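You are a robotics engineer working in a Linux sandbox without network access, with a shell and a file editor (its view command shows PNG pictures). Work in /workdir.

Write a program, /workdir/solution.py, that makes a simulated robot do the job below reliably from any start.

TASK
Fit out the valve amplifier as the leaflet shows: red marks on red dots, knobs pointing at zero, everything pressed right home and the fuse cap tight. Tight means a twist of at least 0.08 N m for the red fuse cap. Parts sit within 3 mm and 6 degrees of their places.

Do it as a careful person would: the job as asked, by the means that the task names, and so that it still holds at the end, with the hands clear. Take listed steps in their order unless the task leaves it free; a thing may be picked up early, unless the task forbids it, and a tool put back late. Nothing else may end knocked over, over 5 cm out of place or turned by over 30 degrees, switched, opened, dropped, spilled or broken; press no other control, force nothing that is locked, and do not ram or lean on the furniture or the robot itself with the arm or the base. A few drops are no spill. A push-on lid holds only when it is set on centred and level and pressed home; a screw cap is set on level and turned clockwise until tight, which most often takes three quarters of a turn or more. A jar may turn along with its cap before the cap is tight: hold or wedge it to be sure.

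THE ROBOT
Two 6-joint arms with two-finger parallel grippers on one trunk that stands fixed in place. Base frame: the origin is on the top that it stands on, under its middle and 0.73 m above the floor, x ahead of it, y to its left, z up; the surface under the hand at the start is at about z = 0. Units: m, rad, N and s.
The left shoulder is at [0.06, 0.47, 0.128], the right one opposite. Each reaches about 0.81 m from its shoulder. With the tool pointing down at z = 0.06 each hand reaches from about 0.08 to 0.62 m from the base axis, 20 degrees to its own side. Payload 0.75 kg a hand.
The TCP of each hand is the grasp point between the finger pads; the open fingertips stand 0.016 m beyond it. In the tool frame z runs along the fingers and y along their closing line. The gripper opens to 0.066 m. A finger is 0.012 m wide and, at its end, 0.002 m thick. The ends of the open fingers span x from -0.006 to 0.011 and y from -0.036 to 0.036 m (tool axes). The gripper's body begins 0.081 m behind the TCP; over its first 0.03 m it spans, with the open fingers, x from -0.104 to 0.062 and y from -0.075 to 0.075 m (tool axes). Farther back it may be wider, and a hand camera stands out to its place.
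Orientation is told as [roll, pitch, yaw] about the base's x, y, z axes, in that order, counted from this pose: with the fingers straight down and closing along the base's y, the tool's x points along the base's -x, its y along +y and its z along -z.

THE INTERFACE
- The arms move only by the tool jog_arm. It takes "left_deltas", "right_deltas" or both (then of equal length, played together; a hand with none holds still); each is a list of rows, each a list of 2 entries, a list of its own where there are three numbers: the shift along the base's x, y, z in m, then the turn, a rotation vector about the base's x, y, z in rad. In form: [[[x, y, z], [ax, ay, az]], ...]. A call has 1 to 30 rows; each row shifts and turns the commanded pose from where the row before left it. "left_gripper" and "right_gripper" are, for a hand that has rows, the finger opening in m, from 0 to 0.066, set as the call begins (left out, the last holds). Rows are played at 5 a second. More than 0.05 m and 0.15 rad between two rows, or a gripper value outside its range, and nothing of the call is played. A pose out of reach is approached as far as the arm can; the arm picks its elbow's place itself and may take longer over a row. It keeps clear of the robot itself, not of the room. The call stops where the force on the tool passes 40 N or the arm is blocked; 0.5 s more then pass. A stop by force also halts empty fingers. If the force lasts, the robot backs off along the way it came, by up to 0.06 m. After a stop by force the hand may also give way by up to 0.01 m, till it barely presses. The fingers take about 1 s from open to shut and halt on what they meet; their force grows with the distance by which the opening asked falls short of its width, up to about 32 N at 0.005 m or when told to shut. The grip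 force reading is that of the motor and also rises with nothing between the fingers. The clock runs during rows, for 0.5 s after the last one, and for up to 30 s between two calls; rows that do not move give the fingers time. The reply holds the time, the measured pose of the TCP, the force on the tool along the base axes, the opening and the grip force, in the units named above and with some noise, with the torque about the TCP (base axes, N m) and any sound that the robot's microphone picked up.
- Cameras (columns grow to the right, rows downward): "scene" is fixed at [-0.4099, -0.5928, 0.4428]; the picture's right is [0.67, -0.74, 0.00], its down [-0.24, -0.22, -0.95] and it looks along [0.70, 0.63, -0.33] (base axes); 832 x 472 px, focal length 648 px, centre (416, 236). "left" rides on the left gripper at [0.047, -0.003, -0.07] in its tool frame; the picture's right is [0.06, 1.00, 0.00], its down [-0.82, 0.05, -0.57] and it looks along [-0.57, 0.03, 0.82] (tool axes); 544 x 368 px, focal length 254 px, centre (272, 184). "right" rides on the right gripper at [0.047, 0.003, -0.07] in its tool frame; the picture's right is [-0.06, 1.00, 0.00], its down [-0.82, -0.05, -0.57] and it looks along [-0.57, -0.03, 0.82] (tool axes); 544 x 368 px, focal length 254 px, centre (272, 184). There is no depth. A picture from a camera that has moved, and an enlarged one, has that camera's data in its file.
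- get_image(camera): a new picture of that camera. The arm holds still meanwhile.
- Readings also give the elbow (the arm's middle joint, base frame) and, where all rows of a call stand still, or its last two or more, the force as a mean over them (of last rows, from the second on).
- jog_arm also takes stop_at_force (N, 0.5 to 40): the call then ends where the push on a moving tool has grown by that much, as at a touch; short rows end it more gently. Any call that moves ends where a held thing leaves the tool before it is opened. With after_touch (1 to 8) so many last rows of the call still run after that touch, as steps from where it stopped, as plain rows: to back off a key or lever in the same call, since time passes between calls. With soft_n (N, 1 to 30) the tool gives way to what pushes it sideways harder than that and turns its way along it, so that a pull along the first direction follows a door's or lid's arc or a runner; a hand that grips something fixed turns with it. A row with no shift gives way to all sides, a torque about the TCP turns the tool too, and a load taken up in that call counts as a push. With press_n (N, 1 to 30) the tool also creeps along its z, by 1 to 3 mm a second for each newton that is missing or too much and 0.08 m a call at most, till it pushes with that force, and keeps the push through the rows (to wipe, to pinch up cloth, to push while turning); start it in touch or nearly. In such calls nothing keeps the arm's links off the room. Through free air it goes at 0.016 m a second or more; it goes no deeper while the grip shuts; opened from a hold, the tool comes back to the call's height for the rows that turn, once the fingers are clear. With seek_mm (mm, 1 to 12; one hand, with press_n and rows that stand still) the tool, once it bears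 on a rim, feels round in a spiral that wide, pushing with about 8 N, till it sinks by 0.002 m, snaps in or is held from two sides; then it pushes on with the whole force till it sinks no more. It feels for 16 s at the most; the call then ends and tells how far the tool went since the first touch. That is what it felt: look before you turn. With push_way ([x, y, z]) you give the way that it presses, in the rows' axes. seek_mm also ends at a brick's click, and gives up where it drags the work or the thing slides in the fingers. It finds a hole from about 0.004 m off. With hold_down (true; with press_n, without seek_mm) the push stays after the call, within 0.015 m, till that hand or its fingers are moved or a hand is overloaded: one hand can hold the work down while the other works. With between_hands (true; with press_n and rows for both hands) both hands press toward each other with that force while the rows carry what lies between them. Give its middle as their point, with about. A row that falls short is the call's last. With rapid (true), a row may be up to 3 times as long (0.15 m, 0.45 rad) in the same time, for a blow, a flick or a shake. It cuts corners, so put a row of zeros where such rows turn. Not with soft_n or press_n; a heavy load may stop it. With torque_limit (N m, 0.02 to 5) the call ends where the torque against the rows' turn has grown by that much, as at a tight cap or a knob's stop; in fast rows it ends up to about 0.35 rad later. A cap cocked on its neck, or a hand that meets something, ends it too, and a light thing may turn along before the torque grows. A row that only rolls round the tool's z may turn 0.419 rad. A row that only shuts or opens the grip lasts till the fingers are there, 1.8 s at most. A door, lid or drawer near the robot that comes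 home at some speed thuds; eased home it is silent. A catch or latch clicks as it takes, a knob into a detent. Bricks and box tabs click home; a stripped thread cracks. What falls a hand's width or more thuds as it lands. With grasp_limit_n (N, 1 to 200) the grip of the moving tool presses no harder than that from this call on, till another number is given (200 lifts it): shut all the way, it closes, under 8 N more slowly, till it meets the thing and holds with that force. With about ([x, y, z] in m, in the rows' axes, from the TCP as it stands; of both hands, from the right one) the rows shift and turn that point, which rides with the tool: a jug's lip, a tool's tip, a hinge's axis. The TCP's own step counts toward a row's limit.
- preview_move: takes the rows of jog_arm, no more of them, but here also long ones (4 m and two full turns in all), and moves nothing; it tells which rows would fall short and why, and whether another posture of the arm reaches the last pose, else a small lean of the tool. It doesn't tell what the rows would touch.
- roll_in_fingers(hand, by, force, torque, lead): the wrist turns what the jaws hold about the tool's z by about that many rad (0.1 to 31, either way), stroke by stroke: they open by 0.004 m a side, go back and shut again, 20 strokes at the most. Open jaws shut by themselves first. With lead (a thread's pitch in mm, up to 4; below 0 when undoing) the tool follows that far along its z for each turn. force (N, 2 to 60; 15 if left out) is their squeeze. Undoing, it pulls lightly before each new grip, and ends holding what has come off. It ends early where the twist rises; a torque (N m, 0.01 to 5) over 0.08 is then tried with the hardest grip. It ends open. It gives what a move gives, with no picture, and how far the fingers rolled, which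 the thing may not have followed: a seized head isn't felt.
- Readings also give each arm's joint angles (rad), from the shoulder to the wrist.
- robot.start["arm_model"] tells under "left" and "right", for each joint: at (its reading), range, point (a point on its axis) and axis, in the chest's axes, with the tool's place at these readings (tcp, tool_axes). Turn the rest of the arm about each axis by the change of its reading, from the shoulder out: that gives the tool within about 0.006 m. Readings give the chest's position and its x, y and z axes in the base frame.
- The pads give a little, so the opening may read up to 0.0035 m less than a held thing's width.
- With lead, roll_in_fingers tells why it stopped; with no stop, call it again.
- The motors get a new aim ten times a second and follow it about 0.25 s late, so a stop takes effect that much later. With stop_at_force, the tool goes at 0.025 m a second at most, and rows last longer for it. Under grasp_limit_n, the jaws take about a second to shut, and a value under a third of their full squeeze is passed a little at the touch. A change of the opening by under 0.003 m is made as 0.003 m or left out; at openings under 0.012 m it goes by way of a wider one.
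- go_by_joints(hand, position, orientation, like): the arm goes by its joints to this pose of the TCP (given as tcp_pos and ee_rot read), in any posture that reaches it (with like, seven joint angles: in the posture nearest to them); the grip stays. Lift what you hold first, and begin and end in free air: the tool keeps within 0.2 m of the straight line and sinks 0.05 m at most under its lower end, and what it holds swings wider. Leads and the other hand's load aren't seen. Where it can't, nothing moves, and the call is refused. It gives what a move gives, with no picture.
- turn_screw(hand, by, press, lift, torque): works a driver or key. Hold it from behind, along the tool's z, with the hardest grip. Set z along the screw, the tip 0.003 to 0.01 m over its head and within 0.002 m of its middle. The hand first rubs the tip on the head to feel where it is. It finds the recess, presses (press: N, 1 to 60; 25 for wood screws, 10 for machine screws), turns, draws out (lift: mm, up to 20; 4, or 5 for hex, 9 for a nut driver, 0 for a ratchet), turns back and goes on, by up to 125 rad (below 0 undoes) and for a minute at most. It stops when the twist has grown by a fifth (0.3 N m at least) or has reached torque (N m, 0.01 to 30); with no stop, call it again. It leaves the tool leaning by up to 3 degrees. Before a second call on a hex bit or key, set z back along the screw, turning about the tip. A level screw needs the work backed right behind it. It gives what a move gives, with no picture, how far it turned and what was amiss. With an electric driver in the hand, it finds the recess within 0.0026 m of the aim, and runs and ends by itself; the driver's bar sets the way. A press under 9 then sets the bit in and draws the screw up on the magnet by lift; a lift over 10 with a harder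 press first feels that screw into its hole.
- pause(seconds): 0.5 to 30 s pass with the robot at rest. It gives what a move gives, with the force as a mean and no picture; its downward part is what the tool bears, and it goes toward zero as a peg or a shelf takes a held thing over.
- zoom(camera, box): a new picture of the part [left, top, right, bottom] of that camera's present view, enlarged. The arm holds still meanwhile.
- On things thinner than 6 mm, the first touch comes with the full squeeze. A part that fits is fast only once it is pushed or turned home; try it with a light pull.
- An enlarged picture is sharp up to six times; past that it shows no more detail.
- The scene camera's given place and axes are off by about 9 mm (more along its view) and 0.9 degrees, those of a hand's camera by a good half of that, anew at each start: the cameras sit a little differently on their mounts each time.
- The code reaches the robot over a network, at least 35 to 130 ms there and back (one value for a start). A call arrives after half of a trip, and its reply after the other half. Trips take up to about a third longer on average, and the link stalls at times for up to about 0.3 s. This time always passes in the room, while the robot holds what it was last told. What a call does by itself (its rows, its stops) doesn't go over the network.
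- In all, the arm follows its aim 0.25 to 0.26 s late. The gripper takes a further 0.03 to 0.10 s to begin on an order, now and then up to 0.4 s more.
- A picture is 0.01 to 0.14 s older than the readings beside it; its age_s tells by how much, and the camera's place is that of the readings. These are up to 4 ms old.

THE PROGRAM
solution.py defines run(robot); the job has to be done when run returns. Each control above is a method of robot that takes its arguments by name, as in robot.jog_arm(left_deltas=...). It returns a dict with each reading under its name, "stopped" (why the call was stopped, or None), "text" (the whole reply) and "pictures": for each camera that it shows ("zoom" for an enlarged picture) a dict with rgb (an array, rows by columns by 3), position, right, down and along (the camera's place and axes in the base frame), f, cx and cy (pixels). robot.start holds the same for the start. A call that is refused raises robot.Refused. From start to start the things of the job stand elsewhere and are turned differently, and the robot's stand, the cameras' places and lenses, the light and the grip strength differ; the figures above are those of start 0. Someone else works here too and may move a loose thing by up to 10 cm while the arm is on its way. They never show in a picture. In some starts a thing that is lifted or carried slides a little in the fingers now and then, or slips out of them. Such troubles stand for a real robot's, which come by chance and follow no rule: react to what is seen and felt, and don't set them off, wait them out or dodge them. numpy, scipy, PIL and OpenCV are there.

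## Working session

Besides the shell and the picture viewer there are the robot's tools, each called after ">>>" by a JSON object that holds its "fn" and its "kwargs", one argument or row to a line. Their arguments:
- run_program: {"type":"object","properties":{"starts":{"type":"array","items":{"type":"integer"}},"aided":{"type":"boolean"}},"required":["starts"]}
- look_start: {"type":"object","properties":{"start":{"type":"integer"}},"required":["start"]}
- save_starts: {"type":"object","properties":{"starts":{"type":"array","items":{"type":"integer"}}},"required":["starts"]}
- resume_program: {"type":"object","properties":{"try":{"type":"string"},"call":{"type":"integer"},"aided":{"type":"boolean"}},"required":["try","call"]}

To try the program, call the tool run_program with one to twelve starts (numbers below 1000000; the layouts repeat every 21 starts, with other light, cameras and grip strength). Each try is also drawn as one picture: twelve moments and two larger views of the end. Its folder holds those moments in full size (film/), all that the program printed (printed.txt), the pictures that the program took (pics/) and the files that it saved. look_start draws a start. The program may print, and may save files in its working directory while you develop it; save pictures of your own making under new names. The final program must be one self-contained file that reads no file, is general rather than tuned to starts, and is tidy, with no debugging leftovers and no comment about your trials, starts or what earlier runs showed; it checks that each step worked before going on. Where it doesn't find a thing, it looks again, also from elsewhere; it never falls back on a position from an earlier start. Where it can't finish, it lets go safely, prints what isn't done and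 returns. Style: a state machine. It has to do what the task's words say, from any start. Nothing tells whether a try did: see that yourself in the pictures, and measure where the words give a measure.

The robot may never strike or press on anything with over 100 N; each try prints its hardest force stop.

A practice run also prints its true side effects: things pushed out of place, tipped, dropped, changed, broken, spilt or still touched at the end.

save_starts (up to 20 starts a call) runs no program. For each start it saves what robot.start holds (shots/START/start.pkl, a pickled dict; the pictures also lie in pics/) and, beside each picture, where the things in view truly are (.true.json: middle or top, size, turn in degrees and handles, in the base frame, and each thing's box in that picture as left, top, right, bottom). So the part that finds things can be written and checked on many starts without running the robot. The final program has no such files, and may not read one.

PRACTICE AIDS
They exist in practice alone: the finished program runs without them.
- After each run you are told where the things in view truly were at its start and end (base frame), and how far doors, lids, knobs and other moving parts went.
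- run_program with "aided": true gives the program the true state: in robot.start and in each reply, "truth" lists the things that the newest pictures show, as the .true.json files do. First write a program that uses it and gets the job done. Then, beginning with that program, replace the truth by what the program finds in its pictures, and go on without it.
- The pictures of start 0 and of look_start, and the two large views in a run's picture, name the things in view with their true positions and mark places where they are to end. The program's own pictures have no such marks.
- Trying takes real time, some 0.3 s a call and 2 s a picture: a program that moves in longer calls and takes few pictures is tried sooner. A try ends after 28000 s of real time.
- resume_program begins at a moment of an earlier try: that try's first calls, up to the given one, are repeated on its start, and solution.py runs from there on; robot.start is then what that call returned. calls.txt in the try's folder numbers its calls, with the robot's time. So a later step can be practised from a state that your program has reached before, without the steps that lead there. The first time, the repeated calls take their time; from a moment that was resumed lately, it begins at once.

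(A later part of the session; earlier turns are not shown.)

```bash
cd /workdir; cat src/84_inserting.py
```

```text
# ------------------------------------------------------------------------------------------------
# Fitting a part to the chassis. One hand holds it, and both cameras see it with the chassis.
# ------------------------------------------------------------------------------------------------

HOVER = 4 * MM
RIM_FORCE, LIGHT_PULL = 12.0, 10.0
# A part is past the rim when no more than this share of its way is left.
PAST_RIM = 0.75
# Where to aim each time that a part has stopped on the rim: a valve is turned, the rest step aside.
TWISTS = turn("z", DEG * np.array([0, 0, 4, -4, 8, -8]))
SIDESTEPS = shift(1.4 * MM * np.array([[0, 0, 0], [0, 0, 0], [1, 0, 0], [-1, 0, 0], [0, 1, 0], [0, -1, 0]]))


class Insertion:
    """The chassis has one pose that suits the holding arm, with what is left of its errors, and one as it is watched."""

    def __init__(self, cell, arm, home):
        self.cell, self.arm, self.home = cell, arm, home
        self.watcher, self.thing, self.kind = cell.other(arm), arm.held, arm.held.kind
        self.chassis = self.watched = cell.chassis
        self.nudges = TWISTS if self.kind in PLUG_INS else SIDESTEPS
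        self.near_spots = SPOT_PLACES[np.argsort(length(SPOT_PLACES - place(home)))[:30]]
        self.snaps = cell.link.snaps
        self.tries = self.looks = self.seatings = self.presses = 0
        self.easy_twists = []

    @property
    def snapped(self):
        return self.cell.link.snaps > self.snaps

    @property
    def down(self):
        return -self.chassis[:3, 2]

    @property
    def floor(self):
        """The height below which the part is hidden in the chassis."""
        return place(self.chassis @ self.home)[2] + (self.kind.depth if self.kind is FUSE else -MM)

    @property
    def feet(self):
        """The part's lowest points in the tool's frame."""
        return moved(inverse(self.arm.grip.pose), self.kind.tips)

    @property
    def reckoned(self):
        """The held part's pose in the frame of its home, by the arm's readings."""
        return inverse(self.chassis @ self.home) @ self.arm.carried().pose

    @property
    def height(self):
        return self.reckoned[2, 3]

    @property
    def at_its_place(self):
        """Whether the part is still held, and so low over its place that it may have caught there."""
        return (self.arm.held is self.thing and self.height < self.kind.depth + HOVER
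                and length(place(self.reckoned)[:2]) < 0.015)

    def tool_at(self, height):
        return self.chassis @ shift(UP * height) @ self.home @ self.nudges[self.tries] @ self.arm.grip.pose

    def miss(self, pose):
        """How far aside the tips are, for a pose in the frame of the home."""
        return length((moved(pose, self.kind.tips) - self.kind.tips)[:, :2]).max()

    # Looking

    def watch(self):
        """Brings the other camera to where it sees the part's place, clear of the holding hand's way.

        It looks from another side than the holding hand's camera does.
        """
        cell, arm = self.cell, self.arm
        tools = np.array([self.tool_at(self.kind.depth), self.tool_at(0), self.tool_at(0) @ shift(-UP * STAND_OFF)])
        stops = [arm_solids(arm, joints) for joints in (*arm.solve(tools, -0.2), arm.joints) if np.isfinite(joints[0])]
        home = self.chassis @ self.home
        points = moved(home, self.kind.balls[:, :3] * [1, 1, 0] + UP * (self.kind.depth + HOVER))
        points = np.unique(points.round(3), axis=0)
        joints, far, tilt, azimuth = vantages(self.watcher, place(home, UP * 0.02), [0.2, 0.25, 0.31, 0.38, 0.45],
                                              DEG * np.array([35, 45, 55, 65]), circle(24), circle(8))
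        part = cell.sees(self.watcher, joints, points, self.thing, stops[0]).mean(1)
        marks = cell.sees(self.watcher, joints, moved(self.chassis, self.near_spots + UP * 2 * MM), more=stops[0]).mean(1)
        front = np.cos(azimuth - heading(home) - np.pi / 2) * (self.kind in PLUG_INS)
        sight = unit(place(home) - place(tools[0], CAMERA_ON_TOOL))
        alike = np.maximum(pointing(azimuth, tilt, 0)[:, :3, 2] @ sight - 0.65, 0)
        costs = 3 * far + 1.5 * np.abs(tilt - 55 * DEG) + 5 * alike - 3 * part - marks - 0.3 * front
        costs += 12 * np.maximum(0.4 - marks, 0)
        cell.go_to_best(self.watcher, joints, costs + 0.05 * travel(self.watcher.joints, joints), sum(stops, []))

    def picture(self, arm):
        """A view of the part and its place, and the same with all parts left out."""
        points = np.vstack([moved(self.chassis, [*self.near_spots, place(self.home)]), moved(self.thing.pose, self.kind.balls[:, :3])])
        view = arm.look(points, 0.008)
        if arm is self.watcher:
            fingers = finger_corners(self.arm.tool, self.arm.opening)
            ranges = [length(corners[:4].mean(0) - place(view.pose)) for corners in fingers]
            view.blot([corners for corners, far in zip(fingers, ranges) if far < min(ranges) + 0.7 * self.arm.opening])
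        return view, view.without([body for thing in {self.thing, *self.cell.fitted} for body in thing.bodies])

    def chassis_in(self, view, expected):
        """The chassis as a view shows it, or None."""
        chassis, seen = track_chassis(view, expected, CALIBRATED, (5 * MM, 3 * MM, 2 * MM, MM))
        trace("marks", count=len(seen))
        marked = len(seen) >= 7
        if self.kind in (FUSE, CAP):
            holder = (chassis if marked else expected) @ shift([*FUSE_HOLDER, PLATE])
            fit = find_holder(view, holder, 3 * MM if marked else 8 * MM)
            trace("holder", view=view, fit=fit, thing=Thing(Kind("holder", HOLDER_SHAPE, [], [], ()), holder))
            if fit.score >= (FAIR_FIT if marked else PLAIN_FIT):
                return fit.pose @ shift([*-FUSE_HOLDER, -PLATE])
        return chassis if marked else None

    def look(self):
        """Finds the chassis anew.

        Returns the holding hand's view; the other's, if that shows the chassis, placed to suit the
        holding arm; and by how much that may be misplaced.
        """
        (own, own_bare), (side, side_bare) = self.picture(self.arm), self.picture(self.watcher)
        chassis, watched = self.chassis_in(own_bare, self.chassis), self.chassis_in(side_bare, self.watched)
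        if chassis is None and watched is None:
            raise Setback("the chassis is not where it was")
        self.cell.set_chassis(watched if chassis is None else chassis)
        play = np.zeros((3, 3))
        if chassis is None:
            chassis = watched @ inverse(self.watched) @ self.chassis
            across = np.eye(3) - along(place(self.thing.pose) - place(side.pose))
            change, sight = glimpse_chassis(own_bare, chassis)
            trace("glimpse", shift=sight is not None and (change / MM).round(1))
            chassis = shift(change) @ chassis
            play = ARM_ERROR * across if sight is None else ARM_ERROR * along(sight) + VIEW_ERROR * across
        self.chassis = chassis
        if watched is None:
            return own, [], play
        self.watched = watched
        return own, [side.taken_from(chassis @ inverse(watched) @ side.pose)], play

    def measure(self, widely=False):
        """Finds the held part and the chassis anew; returns the part's pose in the frame of its home."""
        if self.arm.has_lost_hold():
            raise Setback(f"the {self.kind.name} slipped out of the fingers")
        self.arm.carried()
        own, sides, play = self.look()
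        # The holding arm creeps between the pictures.
        sides = [view.taken_from(own.tool @ inverse(self.arm.tool) @ view.pose) for view in sides]
        self.thing.pose = own.tool @ inverse(self.arm.grip.pose)
        fit = fit_held([own, *sides], self.thing, self.arm.grip, WIDE_REACHES[not widely:], floor=self.floor, play=play,
                       starts=likely_errors(self.kind)[:None if widely else 1])
        trace("measure", views=[own, *(view.taken_from(shift(fit.drift) @ view.pose) for view in sides)], thing=self.thing, fit=fit, error=inverse(shift(fit.drift) @ self.chassis @ self.home) @ fit.pose, arm=self.arm, chassis=shift(fit.drift) @ self.chassis)
        if fit.score < 0.8 * GOOD_FIT:
            raise Setback(f"the {self.kind.name} does not show where the fingers should hold it")
        self.arm.grip.pose, self.chassis = inverse(fit.pose) @ own.tool, shift(fit.drift) @ self.chassis
        return self.reckoned

    def inspect(self):
        """The pose of the released part in the frame of its home, or None if it does not show there."""
        own, sides, play = self.look()
        home, views = self.chassis @ self.home, sides if play.any() else [own, *sides]
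        aside = 1.5 * MM if len(views) > 1 else 0.4 * MM
        doubt = [aside, aside, 5 * MM, 0.02, 0.02, 0.1 if self.kind.shape.marks else 0.005]
        fit = best_fit(fit_outlines(views, self.kind.shape.pieces, home, home, doubt, (3 * MM, 1.5 * MM, MM), self.floor,
                                    shift(UP * height) @ home) for height in np.arange(0, self.kind.depth, 4 * MM))
        trace("inspect", views=views, thing=self.thing, fit=fit, error=inverse(home) @ fit.pose, chassis=self.chassis)
        return inverse(home) @ fit.pose if fit.score >= 0.8 * GOOD_FIT else None

    # Moving

    def arrive(self):
        """Brings the part high over its place, then down to where it is seen well."""
        cell, arm = self.cell, self.arm
        cell.park(self.watcher)
        low = self.kind.depth + self.kind.headroom
        hovers = np.array([self.tool_at(height) for height in np.linspace(low, max(low, 0.11), 9)])
        joints = arm.solve(hovers, 0.02)
        steady = np.cumprod(np.abs(np.diff(joints, axis=0)).max(1) < 0.25).sum()
        cell.go(arm, arm.reach(hovers[steady]))
        check_hold(cell, arm)
        self.watch()
        self.look()
        arm.line(self.tool_at(low), 0.2)
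        self.measure(widely=True)
        arm.line(self.tool_at(low - 5 * MM), 0.15)

    def align(self):
        """Brings the part's tips just over its place."""
        height = self.kind.depth + HOVER
        for attempt in range(4):
            self.arm.line(self.tool_at(height), 0.12)
            self.arm.settle(self.tool_at(height), self.down, self.feet)
            error = inverse(self.nudges[self.tries]) @ self.measure(widely=attempt == 0)
            if self.miss(error) < MM and lean(error) < 1.5 * DEG and abs(heading(error)) < 1.5 * DEG:
                return
        if self.miss(error) > 2.2 * MM or lean(error) > 4 * DEG:
            raise Setback(f"the {self.kind.name} does not come to rest over its place")

    def push(self):
        """Pushes the part down, gently as long as it may be on the rim; returns whether it is past the rim."""
        def past_rim(left):
            return left + self.kind.stop < PAST_RIM * self.kind.depth

        return past_rim(self.arm.push(self.down, self.height - self.kind.stop, self.feet.mean(0),
                                      lambda left: min(self.kind.push, np.inf if past_rim(left) else RIM_FORCE)))

    def press(self):
        """Pushes the part in, feeling for the way if it stops on the rim; returns whether it went in."""
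        if not self.push() and not self.snapped and self.kind is not FUSE:
            sunk = self.arm.seek(self.down, 3)
            if sunk > (1 - PAST_RIM) * self.kind.depth and self.miss(self.reckoned) < 5 * MM and not self.snapped:
                self.push()
        deep = self.kind.depth + 2 * MM if self.kind is CAP else PAST_RIM * self.kind.depth
        if self.snapped or self.height > deep:
            return self.snapped
        if self.kind in (FUSE, CAP):
            # The fingers hide what the holder does not, so the look can only tell that the chassis has stayed.
            self.look()
        else:
            self.measure(widely=True)
        return self.height < deep and self.miss(self.reckoned) < 3.5 * MM and lean(self.reckoned) < 10 * DEG

    def draw_out(self):
        """Draws the part up with a light pull; returns False if it holds fast."""
        way_out = max(self.kind.depth - self.height, 0) + HOVER
        if self.arm.push(-self.down, way_out, self.feet.mean(0), lambda _: LIGHT_PULL) > HOVER / 2:
            return False
        self.arm.back_off(-self.down, 2 * HOVER)
        return True

    def try_anew(self):
        self.tries = (self.tries + 1) % len(self.nudges)
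        if self.tries == 0:
            raise Setback(f"the {self.kind.name} does not go into its place")
        check_hold(self.cell, self.arm)
        self.measure(widely=True)

    def press_home(self, height):
        """Presses with the fingertips on the top of the released part, which stands that high."""
        cell, home, presses = self.cell, self.chassis @ self.home, presses_for(self.kind)
        costs = np.array([hold_costs(cell, arm, self.thing, home[None], presses, 0.02, 35 * DEG)[0] + (arm is self.watcher)
                          + 0.3 * travel(arm.joints, np.nan_to_num(arm.solve(home @ [press.pose for press in presses])))
                          for arm in cell.arms])
        if not np.isfinite(costs.min()):
            raise Setback(f"no hand can press on the {self.kind.name}")
        which, index = np.unravel_index(cell.varied(costs).argmin(), costs.shape)
        arm, press = cell.arms[which], presses[index]
        cell.park(cell.other(arm))
        cell.go(arm, arm.reach(shift(UP * (height + 0.02)) @ home @ press.pose), press.gap)
        above = shift(UP * (height + HOVER)) @ home @ press.pose
        arm.line(above, 0.12)
        arm.settle(above, self.down, FINGERTIP)
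        arm.push(self.down, height + HOVER + 5 * MM, FINGERTIP.mean(0), lambda _: MOST_FORCE)
        arm.back_off(UP)
        arm.set_gap(WIDE_OPEN)
        self.presses += 1
```

```bash
cd /workdir; cat src/90_job.py
```

```text
# ------------------------------------------------------------------------------------------------
# The job as a state machine. Each state does one thing, checks it, and names the next state.
# ------------------------------------------------------------------------------------------------

SETBACKS_PER_STEP = 14
SEATED = 1.5 * MM
# A picture that makes no sense can also fail in the arithmetic.
FAULTS = Setback, ValueError, IndexError, TypeError, ArithmeticError, cv2.error


class State(Enum):
    CALIBRATE = auto()
    FIND_CHASSIS = auto()
    SURVEY = auto()
    SEARCH = auto()
    CHOOSE = auto()
    LOCATE = auto()
    DRAW_CLEAR = auto()
    TAKE = auto()
    CARRY = auto()
    SET_DOWN = auto()
    HAND_OVER = auto()
    BRING = auto()
    ALIGN = auto()
    PRESS = auto()
    RELEASE = auto()
    SEAT = auto()
    SCREW = auto()
    CHECK = auto()
    PRESS_HOME = auto()
    RECOVER = auto()
    FINISH = auto()
    END = auto()


class Job:
    """Setbacks, legs of the way and draws are counted for each step, fumbles and lowerings since a part was last taken."""

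    def __init__(self, robot):
        self.cell = Cell(robot)
        self.steps = list(STEPS)
        self.state = State.CALIBRATE
        self.calibrated = self.surveyed = self.searched = False
        self.setbacks = self.legs = self.draws = self.fumbles = self.lowerings = 0
        self.thing = self.last_had = self.drawing = self.plan = self.insertion = self.error = None

    @property
    def lacking(self):
        """The kinds of things of which fewer are known than there are."""
        known = [thing.kind for thing in self.cell.things]
        return [kind for group in INVENTORY for kind in group if known.count(kind) < group.count(kind)]

    def run(self):
        while self.state is not State.END:
            trace("state", job=self)
            try:
                self.state = getattr(self, self.state.name.lower())()
            except FAULTS as setback:
                self.note(setback)
                self.state = State.CHOOSE if isinstance(setback, Slid) else State.RECOVER
                if self.setbacks > SETBACKS_PER_STEP:
                    self.state = State.FINISH

    def note(self, setback):
        print(f"{self.state.name}: {setback}")
        trace("setback", setback=setback, job=self)
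        self.setbacks += 1
        self.fumbles += not isinstance(setback, Slid)
        self.cell.unrest = min(0.4 * self.setbacks, 1.6)
        self.surveyed &= not isinstance(setback, Missing)

    # Getting to know the cell

    def calibrate(self):
        self.cell.calibrate()
        self.calibrated = True
        return State.SURVEY

    def find_chassis(self):
        cell = self.cell
        arm = cell.other(cell.holder) if cell.holder else cell.nearest(place(cell.chassis))
        cell.park(cell.other(arm))
        cell.find_chassis(arm, CALIBRATED)
        return State.CHOOSE

    def survey(self):
        self.cell.survey()
        if self.lacking and self.setbacks < 2:
            raise Missing(self.lacking[0])
        self.surveyed, self.searched, self.fumbles = True, False, 0
        return State.CHOOSE

    def search(self):
        self.searched = True
        thing = search_near(self.cell, self.last_had.kind, self.last_had.middle)
        if thing:
            self.cell.things.append(thing)
            self.surveyed, self.fumbles = True, 0
        return State.CHOOSE

    # Getting a part to its place

    def choose(self):
        cell = self.cell
        if not self.steps:
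            return State.FINISH
        if self.insertion and self.thing.home is not None:
            self.insertion.chassis = self.insertion.watched = cell.chassis
            self.insertion.watch()
            return State.CHECK
        if self.fumbles >= 3 and not cell.holder and self.thing in cell.loose(self.steps[0].kind):
            raise cell.refute(self.thing)
        if not self.surveyed:
            lost = self.last_had and self.last_had.kind in self.lacking
            return State.SEARCH if lost and not self.searched else State.SURVEY
        if cell.holder:
            self.plan = Plan(cell, self.thing, self.steps[0])
            return State.CARRY if self.fumbles < 3 else State.SET_DOWN
        things = cell.loose(self.steps[0].kind)
        if not things:
            raise Missing(self.steps[0].kind)
        self.thing = things[cell.varied(np.array([0.2 * lean(thing.pose) for thing in things])).argmin()]
        return State.LOCATE

    def locate(self):
        cell, thing = self.cell, self.thing
        blocks = cell.loose(VALVE_BLOCK) if thing.kind in PLUG_INS and not upright(thing.pose) else []
        for target in [*blocks, thing]:
            view = locate(cell, target)
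        if thing.kind is not self.steps[0].kind:
            return State.CHOOSE
        if thing.kind.shape.marks:
            find_mark(cell, thing, view)
        else:
            thing.turn_known = True
        if upright(thing.pose) and not thing.turn_known:
            raise Setback(f"the mark of the {thing.kind.name} does not show")
        self.last_had = thing
        self.drawing = choose_draw(cell, thing) if self.draws < 2 + self.setbacks else None
        return State.DRAW_CLEAR if self.drawing else State.TAKE

    def draw_clear(self):
        arm, hook, draw = self.drawing
        self.draws += 1
        draw_clear(self.cell, arm, self.thing, hook, draw)
        return State.LOCATE

    def take(self):
        self.plan = Plan(self.cell, self.thing, self.steps[0])
        arm, grip = self.plan.choose_grip()
        take(self.cell, arm, self.thing, grip)
        self.fumbles, self.lowerings, self.searched = 0, 0, False
        return State.CARRY

    def carry(self):
        return (State.SET_DOWN, State.BRING, State.HAND_OVER)[self.plan.costs_ahead(self.cell.holder).argmin()]

    def set_down(self):
        arm = self.cell.holder
        self.lowerings += 1
        set_down(self.cell, arm, self.plan.choose_rest(arm, in_the_open=self.lowerings > 3))
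        self.count_leg()
        return State.CHOOSE

    def hand_over(self):
        arm = self.cell.holder
        hand_over(self.cell, arm, self.plan.choose_taking(arm))
        self.count_leg()
        return State.CARRY

    def count_leg(self):
        self.fumbles = 0
        self.legs += 1
        if self.legs > 4:
            raise Setback(f"the {self.thing.kind.name} has been passed on again and again")

    def bring(self):
        arm = self.cell.holder
        self.insertion = Insertion(self.cell, arm, self.plan.choose_home(arm))
        self.insertion.arrive()
        return State.ALIGN

    # Fitting it

    def align(self):
        self.insertion.align()
        return State.PRESS

    def press(self):
        if self.insertion.press() or not self.insertion.draw_out():
            return State.RELEASE
        self.insertion.try_anew()
        return State.ALIGN

    def release(self):
        self.thing.home = self.insertion.home
        let_go(self.cell, self.insertion.arm)
        self.cell.set_chassis(self.cell.chassis)
        return State.CHECK

    def seat(self):
        self.insertion.seatings += 1
        seat_cap(self.cell, self.thing, self.error[2, 3])
        self.insertion.watch()
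        return State.CHECK

    def screw(self):
        screw_tight(self.cell, self.thing, max(self.error[2, 3], 0), self.insertion.easy_twists)
        self.insertion.presses += 1
        self.insertion.watch()
        return State.CHECK

    def check(self):
        insertion, kind = self.insertion, self.thing.kind
        self.error = error = insertion.inspect()
        insertion.looks += 1
        if error is None and not insertion.snapped:
            if insertion.looks >= 3:
                self.insertion = None
                raise self.cell.refute(self.thing)
            raise Setback(f"the {kind.name} does not show in its place")
        if kind is CAP and error[2, 3] > CAP_ON_RIM and insertion.seatings <= self.setbacks:
            return State.SEAT
        if kind is CAP and not insertion.presses:
            return State.SCREW
        seated = error is None or error[2, 3] < SEATED
        if insertion.presses < 2 and not (seated and (insertion.snapped or insertion.presses or kind is FUSE)):
            return State.SCREW if kind is CAP else State.PRESS_HOME
        if not seated and error[2, 3] > 2 * SEATED:
            print(f"Not done: the {kind.name} stands {error[2, 3] / MM:.0f} mm proud.")
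        trace("done", job=self)
        self.steps.pop(0)
        self.thing = self.last_had = self.insertion = None
        self.setbacks = self.legs = self.draws = self.fumbles = self.cell.unrest = 0
        return State.CHOOSE

    def press_home(self):
        self.insertion.press_home(max(self.error[2, 3], 0))
        self.insertion.watch()
        return State.CHECK

    # Setbacks, and the end

    def recover(self):
        """Frees both hands from what they touch, and forgets a part that has slipped out."""
        cell = self.cell
        for arm in cell.arms:
            if arm.has_lost_hold():
                cell.things.remove(arm.carried())
                arm.held, self.surveyed = None, False
        if self.insertion and self.insertion.at_its_place and not self.insertion.draw_out():
            return State.RELEASE
        for arm in cell.arms:
            if cell.room(arm) < 0.015:
                if not arm.held and arm.gap < MM:
                    arm.set_gap(arm.opening + 0.012)
                arm.back_off(UP if arm.held else -arm.tool[:3, 2])
        return State.FIND_CHASSIS if self.calibrated else State.CALIBRATE

    def finish(self):
        cell = self.cell
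        for action in [self.free_hands, self.put_away, *(partial(cell.park, arm) for arm in cell.arms)]:
            for _ in range(3):
                try:
                    action()
                    break
                except FAULTS as setback:
                    self.note(setback)
        print("Not done: " + ", ".join(step.kind.name for step in self.steps) if self.steps else "All parts are fitted.")
        return State.END

    def free_hands(self):
        if self.recover() is State.RELEASE:
            self.release()

    def put_away(self):
        """Sets a part that is still held down wherever it can rest."""
        arm = self.cell.holder
        if arm:
            set_down(self.cell, arm, self.plan.choose_rest(arm, in_the_open=True))


def run(robot):
    Job(robot).run()
```

```bash
cd /workdir; cat src/58_things.py src/64_finding.py
```

```text
# ------------------------------------------------------------------------------------------------
# The kinds of things, how they rest and how they are held
# ------------------------------------------------------------------------------------------------

@dataclass
class Stance:
    """A way to rest: the pose over the point of the table under the middle, and the turns that look unlike.

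    Below the floor the thing is hidden in a block. The odds are less than one for a rare stance.
    """
    pose: np.ndarray
    turns: np.ndarray
    floor: float
    odds: float


def stance(shape, leaning=0.0, turns=(0.0,), lowest=0.0, floor=-1.0, odds=1.0, axis="x"):
    pose = turn(axis, leaning * DEG) @ shift(-shape.middle * UP)
    return Stance(shift(UP * (lowest - moved(pose, shape.corners)[:, 2].min())) @ pose, np.array(turns), floor, odds)


@dataclass
class Hold:
    """A grip across the z axis, in mm: its height, how far the TCP stands back, the thing's width.

    The fingertips stay above the lowest height.
    """
    height: float
    back: float
    width: float
    azimuth: float = 0.0
    cost: float = 0.0
    lowest: float = -99.0


@dataclass(eq=False)
class Kind:
    """A kind of thing.

    perches: further stances, on or against the block or the chassis, in which it may end when it falls
    spot: the look and the radius of the patch by which it is noticed from afar
    depth: the way from its first touch at its place till it is home
    stop: the height over home at which the hand's push ends; below zero for a part that snaps in
    push: the most force that it gets on that way
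    headroom: how far over its place it is brought first
    side_view: how far from its axis the holding hand's camera has to be to see it well
    swing: how far it may swing between the pads from one look to the next
    sides: from how many sides round its z axis it can be gripped in the same way
    """
    name: str
    shape: Shape
    solids: list
    stances: list
    spot: tuple
    holds: list = field(default_factory=list)
    perches: list = field(default_factory=list)
    depth: float = 0.0
    stop: float = -3 * MM
    push: float = 0.0
    headroom: float = 0.03
    side_view: float = 1e-6
    swing: float = 0.1
    sides: int = 24

    @cached_property
    def balls(self):
        return np.vstack([solid.balls() for solid in self.solids])

    @cached_property
    def tips(self):
        """The lowest points of a part, which meet its place first."""
        corners = self.shape.corners
        return corners[corners[:, 2] < corners[:, 2].min() + 0.1 * MM]

    @cached_property
    def size(self):
        return length(np.ptp(self.shape.corners, axis=0))


def plug_in(name, shape, radius, top, leaning, look, holds):
    stances = [stance(shape, lowest=BLOCK_TOP - 16 * MM, floor=BLOCK_TOP - 0.5 * MM), stance(shape, leaning, circle(36))]
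    holds = [Hold(height, back, width, cost=cost + (back / 13) ** 2 / 2, lowest=lowest)
             for height, width, cost, lowest in holds for back in (0, 6, 10)]
    perches = [stance(shape, angle, circle(24), lowest, odds=0.85) for lowest, angles in
               ((0.0, (25, 45, 70, 110, 135)), (BLOCK_TOP, (70, 90, 110)), (PLATE, (75, 90, 105))) for angle in angles]
    return Kind(name, shape, [cylinder(radius, 0, top), cylinder(0.011, -0.016, 0)], stances, (look, 0.02), holds, perches,
                depth=16 * MM, push=29.0, side_view=0.06)


def knob(name, shape, radius):
    holds = [Hold(height, back, 2 * radius, cost=cost, lowest=3)
             for height, back, cost in ((12, 8, 0.0), (13, 10, 0.2), (15, 11, 0.5))]
    return Kind(name, shape, [cylinder(radius * MM, 0, 0.019)], [stance(shape)], ("bright", radius * MM), holds,
                depth=10 * MM, push=29.0, swing=0.05)


SMALL_VALVE = plug_in("small valve", SMALL_VALVE_SHAPE, 0.015, 0.073, 91, "dark",
                      [(40, 28, 0, 22), (53, 28, 0.2, 22)])
LARGE_VALVE = plug_in("large valve", LARGE_VALVE_SHAPE, 0.0194, 0.091, 86, "dark", [(54, 38.8, 0, 22), (10, 30.6, 2, -99)])
CAPACITOR = plug_in("capacitor", CAPACITOR_SHAPE, 0.0168, 0.062, 90, "blue", [(24, 33.6, 0.4, 12), (33, 33.6, 0, 12), (46, 33.6, 0.2, 12)])
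FUSE = Kind("fuse", FUSE_SHAPE, [cylinder(3.2 * MM, 0, 0.032)],
            [stance(FUSE_SHAPE, lowest=5 * MM, floor=FUSE_BLOCK_TOP), stance(FUSE_SHAPE, 90, circle(36)[:18], odds=0.5),
             stance(FUSE_SHAPE, odds=0.4)],
            ("bright", 0.005), [Hold(27, 11, 6.3)], depth=22 * MM, stop=9 * MM, push=5.0, side_view=0.08, swing=0.03)
CAP = Kind("fuse cap", CAP_SHAPE, [cylinder(0.011, 0, 0.022)], [stance(CAP_SHAPE)], ("red", 0.011),
           [Hold(14, 6, 21.6)], depth=6 * MM, stop=MM, push=5.0, swing=0.02)
LARGE_KNOB, SMALL_KNOB = knob("large knob", LARGE_KNOB_SHAPE, 15.8), knob("small knob", SMALL_KNOB_SHAPE, 10.8)
GUARD = Kind("guard", GUARD_SHAPE, [box([-0.081, -0.032, -0.011], [0.081, 0.032, 0.1065]),
                                    box([-0.024, -0.006, 0.1065], [0.024, 0.006, 0.132])],
             [stance(GUARD_SHAPE, 0, circle(48)[:24]), stance(GUARD_SHAPE, 90, circle(48)),
              stance(GUARD_SHAPE, 90, circle(48), odds=0.8, axis="y")], ("dark", 0.05),
             [Hold(125, 4, 12), Hold(125, 5, 48, 90 * DEG, cost=0.5)], depth=11 * MM, push=31.0, headroom=0.1, sides=2)
VALVE_BLOCK = Kind("valve block", VALVE_BLOCK_SHAPE, [box([-0.062, -0.062, 0], [0.062, 0.062, BLOCK_TOP])],
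                   [stance(VALVE_BLOCK_SHAPE, 0, circle(48)[:12])], ("wood", 0.06))
FUSE_BLOCK = Kind("fuse block", FUSE_BLOCK_SHAPE, [box([-0.02, -0.02, 0], [0.02, 0.02, FUSE_BLOCK_TOP])],
                  [stance(FUSE_BLOCK_SHAPE, 0, circle(32)[:8])], ("wood", 0.02))
LEAFLET = Kind("leaflet", LEAFLET_SHAPE,
               [box([-0.215, -0.1, -0.01], [0.215, 0.1, 0.012]),
                box([-0.215, 0, -0.2], [0.215, 0.332, 0.005]).at(shift([0, -0.096, 0]) @ turn("x", 54 * DEG))],
               [stance(LEAFLET_SHAPE, 0, DEG * np.arange(-110, -69, 2.0), 2 * MM)], ("bright", 0.1))
CAMERA_ON_TOOL = np.array([0.047, 0.0, -0.07])
FINGERTIP = MM * np.array([[-4, 0, 16], [9, 0, 16]])
PLUG_INS = SMALL_VALVE, LARGE_VALVE, CAPACITOR
LOOK_ALIKES = {SMALL_VALVE: LARGE_VALVE, LARGE_VALVE: SMALL_VALVE, SMALL_KNOB: LARGE_KNOB, LARGE_KNOB: SMALL_KNOB}


def holes_for(kind, things):
    """The mouths of the blocks' holes in which a kind of part can stand."""
    block, holes = (FUSE_BLOCK, [UP * FUSE_BLOCK_TOP]) if kind is FUSE else (VALVE_BLOCK, BLOCK_HOLES)
    return [hole for thing in things if thing.kind is block for hole in moved(flattened(thing.pose), holes)]


@dataclass(eq=False)
class Thing:
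    """A thing in the room. It has a home, in the chassis frame, once it is fitted; its turn is that about its z."""
    kind: Kind
    pose: np.ndarray
    home: np.ndarray = None
    turn_known: bool = False

    @property
    def middle(self):
        return place(self.pose, self.kind.shape.middle)

    @property
    def perched(self):
        """Whether it leans, or lies higher than it would on the table."""
        return bool(self.kind.perches and not upright(self.pose) and self.middle[2] > 0.023)

    @property
    def solids(self):
        return [solid.at(self.pose) for solid in self.kind.solids]

    @property
    def bodies(self):
        """The corners of each piece that can hide something."""
        return [moved(self.pose, piece.corners) for piece in self.kind.shape.body]


@dataclass
class Step:
    """A part and its place in the chassis frame; the turns are those that will do there."""
    kind: Kind
    home: np.ndarray
    turns: np.ndarray = field(default_factory=lambda: np.zeros(1))

    @property
    def homes(self):
        return self.home @ turn("z", self.turns)


STEPS = [Step(SMALL_VALVE, shift([*VALVE_SOCKETS[0], SOCKET_TOP])),
         Step(SMALL_VALVE, shift([*VALVE_SOCKETS[1], SOCKET_TOP])),
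         Step(LARGE_VALVE, shift([*VALVE_SOCKETS[2], SOCKET_TOP])),
         Step(CAPACITOR, shift([*CAPACITOR_SOCKET, SOCKET_TOP])),
         Step(FUSE, shift([*FUSE_HOLDER, PLATE - 11 * MM]), circle(24)),
         Step(CAP, shift([*FUSE_HOLDER, PLATE + 5 * MM]), circle(24)),
         Step(LARGE_KNOB, shift([*SHAFTS[0], PLATE + 2 * MM])),
         Step(SMALL_KNOB, shift([*SHAFTS[1], PLATE + 2 * MM])),
         Step(GUARD, shift([*JACKS.mean(0), PLATE + MM]), circle(2))]


@dataclass
class Grip:
    """The tool's pose in a thing's frame, the open fingers' least gap, the thing's width, and its place along the pads."""
    pose: np.ndarray
    gap: float
    cost: float
    width: float = 0.0
    back: float = 0.0
    lost: bool = False


def grips_at(kind, hold):
    """The grips of a hold that keep the hand clear of the part.

    A grip costs more if it leans, or if the hand's camera would see the part only from its end.
    """
    tilt, gap = DEG * np.arange(-135, 136, 7.5), hold.width * MM + 0.009
    poses = shift(UP * hold.height * MM) @ pointing(hold.azimuth, tilt, 0) @ shift(-UP * hold.back * MM)
    costs = hold.cost + 0.6 * (tilt / (45 * DEG)) ** 2
    costs += 4 * np.maximum(1 - length(place(poses, CAMERA_ON_TOOL)[:, :2]) / kind.side_view, 0).clip(max=0.5)
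    room = clearance(*placed_balls(poses, gripper_balls(gap + 0.008)), kind.solids)
    good = (room > 2 * MM) & (moved(poses, FINGERTIP)[..., 2].min(1) > hold.lowest * MM)
    return [Grip(pose, gap, cost, hold.width * MM, hold.back * MM) for pose, cost in zip(poses[good], costs[good])]


def rim_grips():
    """Grips on the edge of the guard's roof, by which it can be turned round while it lies on its side."""
    along, tilt, roll = grid([-0.03, 0, 0.03], DEG * np.arange(-45, 46, 15), circle(2))
    edges = shift(np.outer(along, [1, 0, 0]) + MM * np.array([0, 28, 105.5])) @ turn("x", -90 * DEG)
    costs = 2 + 30 * np.abs(along) + 0.6 * (tilt / (45 * DEG)) ** 2
    return [Grip(pose, 0.013, cost, 2 * MM, 8 * MM)
            for pose, cost in zip(edges @ pointing(0, tilt, roll) @ shift(-UP * 8 * MM), costs)]


@cache
def grips_for(kind):
    """All grips on a kind of part: those from one side, then the same from each other side."""
    grips = [grip for hold in kind.holds for grip in grips_at(kind, hold)] + (rim_grips() if kind is GUARD else [])
    return [replace(grip, pose=side @ grip.pose) for side in turn("z", circle(kind.sides)) for grip in grips]


def presses_for(kind):
    """The poses in which the fingertips, nearly shut, bear on the top of a part."""
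    azimuth, tilt, roll = grid(circle(8), DEG * np.array([0, 10, 20, 30]), circle(12))
    poses = shift(UP * kind.shape.corners[:, 2].max()) @ pointing(azimuth, tilt, roll) @ shift(-FINGERTIP.mean(0))
    return [Grip(pose, 4 * MM, (angle / (15 * DEG)) ** 2) for pose, angle in zip(poses, tilt)]
# ------------------------------------------------------------------------------------------------
# Finding things anywhere on the table: spots of the right colour and size, then fits of the shape
# ------------------------------------------------------------------------------------------------

MAP_CELL = 4 * MM
MAP_XS, MAP_YS = np.arange(-0.04, 0.66, MAP_CELL), np.arange(-0.54, 0.54, MAP_CELL)
# What there is to find, look-alikes together. The leaflet leans on a board at the table's far side.
INVENTORY = [(LEAFLET,), (GUARD,), (VALVE_BLOCK,), (FUSE_BLOCK,), (CAPACITOR,), (CAP,),
             (LARGE_KNOB, SMALL_KNOB), (SMALL_VALVE, SMALL_VALVE, LARGE_VALVE), (FUSE,)]
FAR_SIDE = np.array([[0.6, y, 0] for y in (0.05, -0.15, 0.25)])


def seen_from_above(view, height):
    """The view's log colours on a level map, less the table's, and where the map is seen."""
    pixels = view.project(plane(MAP_XS, MAP_YS, height))
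    logs, shown = sample(view.logs(1.2), pixels), view.shows_well(pixels)
    table = np.median(logs[shown], axis=0) if shown.any() else 0
    return (logs - table) * shown[..., None], np.float32(shown)


def likely_spots(views, look, radius, height, count):
    """The points at that height round which a patch of that radius has the look most."""
    total, weight = 0.0, 0.5
    for view in views:
        logs, shown = seen_from_above(view, height)
        channel = logs @ np.float32(LOOKS[look])
        (inner, cover), (outer, wide_cover) = ([cv2.GaussianBlur(image, (0, 0), share * radius / MAP_CELL)
                                                for image in (channel, shown)] for share in (0.6, 1.6))
        total = total + inner - cover * outer / (wide_cover + 1e-6)
        weight = weight + cover
    response = total / weight
    peaks = (response == cv2.dilate(response, np.ones((int(radius / MAP_CELL) * 2 + 3,) * 2))) & (response > 0.05)
    return plane(MAP_XS, MAP_YS, height)[peaks][np.argsort(-response[peaks])[:count]]


def shares_shown(views, thing):
    points = moved(thing.pose, thing.kind.balls[:, :3])
    return np.array([view.shows_well(view.project(points)).mean() for view in views])


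def best_views(views, thing):
    """The views that show most of a thing."""
    shares = shares_shown(views, thing)
    ranks = shares - 0.3 * np.array([length(place(view.pose) - thing.middle) for view in views])
    count, least = (len(views), 0.02) if thing.kind is LEAFLET else (3, max(0.6 * shares.max(), 0.1))
    return [views[index] for index in np.argsort(-ranks)[:count] if shares[index] > least]


def rescored(views, kind, fit, odds=1.0):
    """The fit, scored in each view by itself, since the views do not quite agree. It counts less if half hidden."""
    thing = Thing(kind, fit.pose)
    if fit.score <= FAINT_FIT or kind is LEAFLET:
        return fit
    fits = [fit_resting([view], thing, (2.5 * MM, 1.5 * MM), 2 * MM) for view in views]
    score = np.average([each.score for each in fits], weights=[each.amount.sum() + 1e-9 for each in fits])
    return Fit(fit.pose, score * odds * min(0.4 + shares_shown(views, thing).max(), 1))


def candidates(views, bare_views, kind, things, earlier):
    """Yields fits of a kind of thing wherever there may be one: where one was, in a block, or at a likely spot."""
    for thing in earlier:
        if thing.kind is kind:
            near = best_views(views if floor_under(thing) > 0 else bare_views, thing)
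            yield rescored(near, kind, fit_resting(near, thing, WIDE_REACHES[:3])) if near else Fit(thing.pose, FAIR_FIT)
    guesses = []
    for rest in kind.stances:
        if rest.floor > 0:
            guesses += [(0, hole, rest, 4 * MM, views) for hole in holes_for(kind, things)]
        else:
            height, count = place(rest.pose, kind.shape.middle)[2], int(np.clip(1.2 / kind.size, 4, 26))
            spots = FAR_SIDE if kind is LEAFLET else likely_spots(bare_views, *kind.spot, height, count)
            guesses += [(rank, spot, rest, 0.008 + kind.size / 4, bare_views) for rank, spot in enumerate(spots)]
    for _, point, rest, radius, usable in sorted(guesses, key=lambda guess: guess[0]):
        near = best_views(usable, Thing(kind, on_table(*point[:2], 0) @ rest.pose))
        if near:
            yield rescored(near, kind, find_near(near, kind, point, radius, [rest], max(2.5 * MM, radius / 12), 1), rest.odds)


def identify(kinds, finder, refuted):
    """Finds one thing, with its score, for each of some kinds that may look alike, each at a place of its own.

    finder(kind) yields fits. A fit counts less where a close look has refuted such a thing.
    """
    places, options = [], {}
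    for kind in dict.fromkeys(kinds):
        for fit in finder(kind):
            middle = Thing(kind, fit.pose).middle
            fit.score *= 0.6 ** sum(wrong.kind is kind and length(wrong.middle - middle) < kind.size / 3 for wrong in refuted)
            index = next((i for i, other in enumerate(places) if length(other - middle) < kind.size / 3), len(places))
            places += [middle] * (index == len(places))
            options[kind, index] = max(options.get((kind, index), fit), fit, key=lambda option: option.score)
            if len(kinds) == 1 and kind is not LEAFLET and fit.score > PLAIN_FIT:
                break
    fits = [[options.get((kind, index), Fit(None)) for index in range(len(places))] for kind in kinds]
    scores = np.reshape([[fit.score for fit in row] for row in fits], (len(kinds), len(places)))
    trace("identify", kinds=kinds, scores=scores, places=places)
    return [(Thing(kinds[row], fits[row][column].pose), scores[row, column])
            for row, column in zip(*linear_sum_assignment(scores, True))]


def disc_on_map(breadth):
    return cv2.getStructuringElement(cv2.MORPH_ELLIPSE, (round(breadth / MAP_CELL),) * 2)


def relief(image, shown):
    """By how much a map is brighter than its surroundings."""
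    blurred, cover = (cv2.GaussianBlur(layer, (0, 0), 0.03 / MAP_CELL) for layer in (image, shown))
    return image - blurred / (cover + 1e-6)


def find_clutter(views):
    """Boxes round what stands out from the table in all views; what is broad is taken to be tall.

    What is dark right beside the things that the views leave out is their shadow.
    """
    maps = [seen_from_above(view, 0.008) for view in views]
    count = sum(shown for _, shown in maps)
    sunny = cv2.erode(np.uint8(count > 0), disc_on_map(0.044)) > 0
    votes = 0
    for logs, shown in maps:
        light = np.maximum(logs.max(-1) - 0.15, relief(logs.mean(-1).clip(min=-0.3), shown)) > 0.2
        dark = (logs.min(-1) < -0.65) & (relief(logs.mean(-1), shown) < -0.18) & sunny
        votes = votes + shown * (light | dark)
    occupied, solids = np.uint8(votes > 0.6 * count), []
    for breadth, height in ((0.012, 0.035), (0.06, 0.15)):
        patches = cv2.morphologyEx(occupied, cv2.MORPH_OPEN, disc_on_map(breadth), borderValue=0)
        for contour in cv2.findContours(patches, cv2.RETR_EXTERNAL, cv2.CHAIN_APPROX_SIMPLE)[0]:
            middle, sides, angle = cv2.minAreaRect(contour)
            x, y = np.array([MAP_XS[0], MAP_YS[0]]) + MAP_CELL * np.array(middle)
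            solids.append(Solid(on_table(x, y, angle * DEG), (*(MAP_CELL * (np.array(sides) + 1) / 2), height)))
    return solids


def take_stock(views, known, earlier, refuted):
    """The things that the views show beside the known ones, and boxes round whatever else is there.

    A part that shows but faintly is listed too, since it gets a close look before it is taken.
    """
    things, bare_views = list(known), views
    for group in INVENTORY:
        kinds = list(group)
        for thing in known:
            if thing.kind in kinds:
                kinds.remove(thing.kind)
        finder = partial(candidates, views, bare_views, things=things, earlier=earlier)
        found = identify(kinds, finder, refuted) if kinds else []
        plain = [solid.corners for thing, score in found if score >= FAIR_FIT for solid in thing.solids]
        bare_views = [view.without(plain) for view in bare_views]
        things += [thing for thing, score in found if score >= (FAINT_FIT if thing.kind.holds else FAIR_FIT)]
    return things, find_clutter(bare_views)
```

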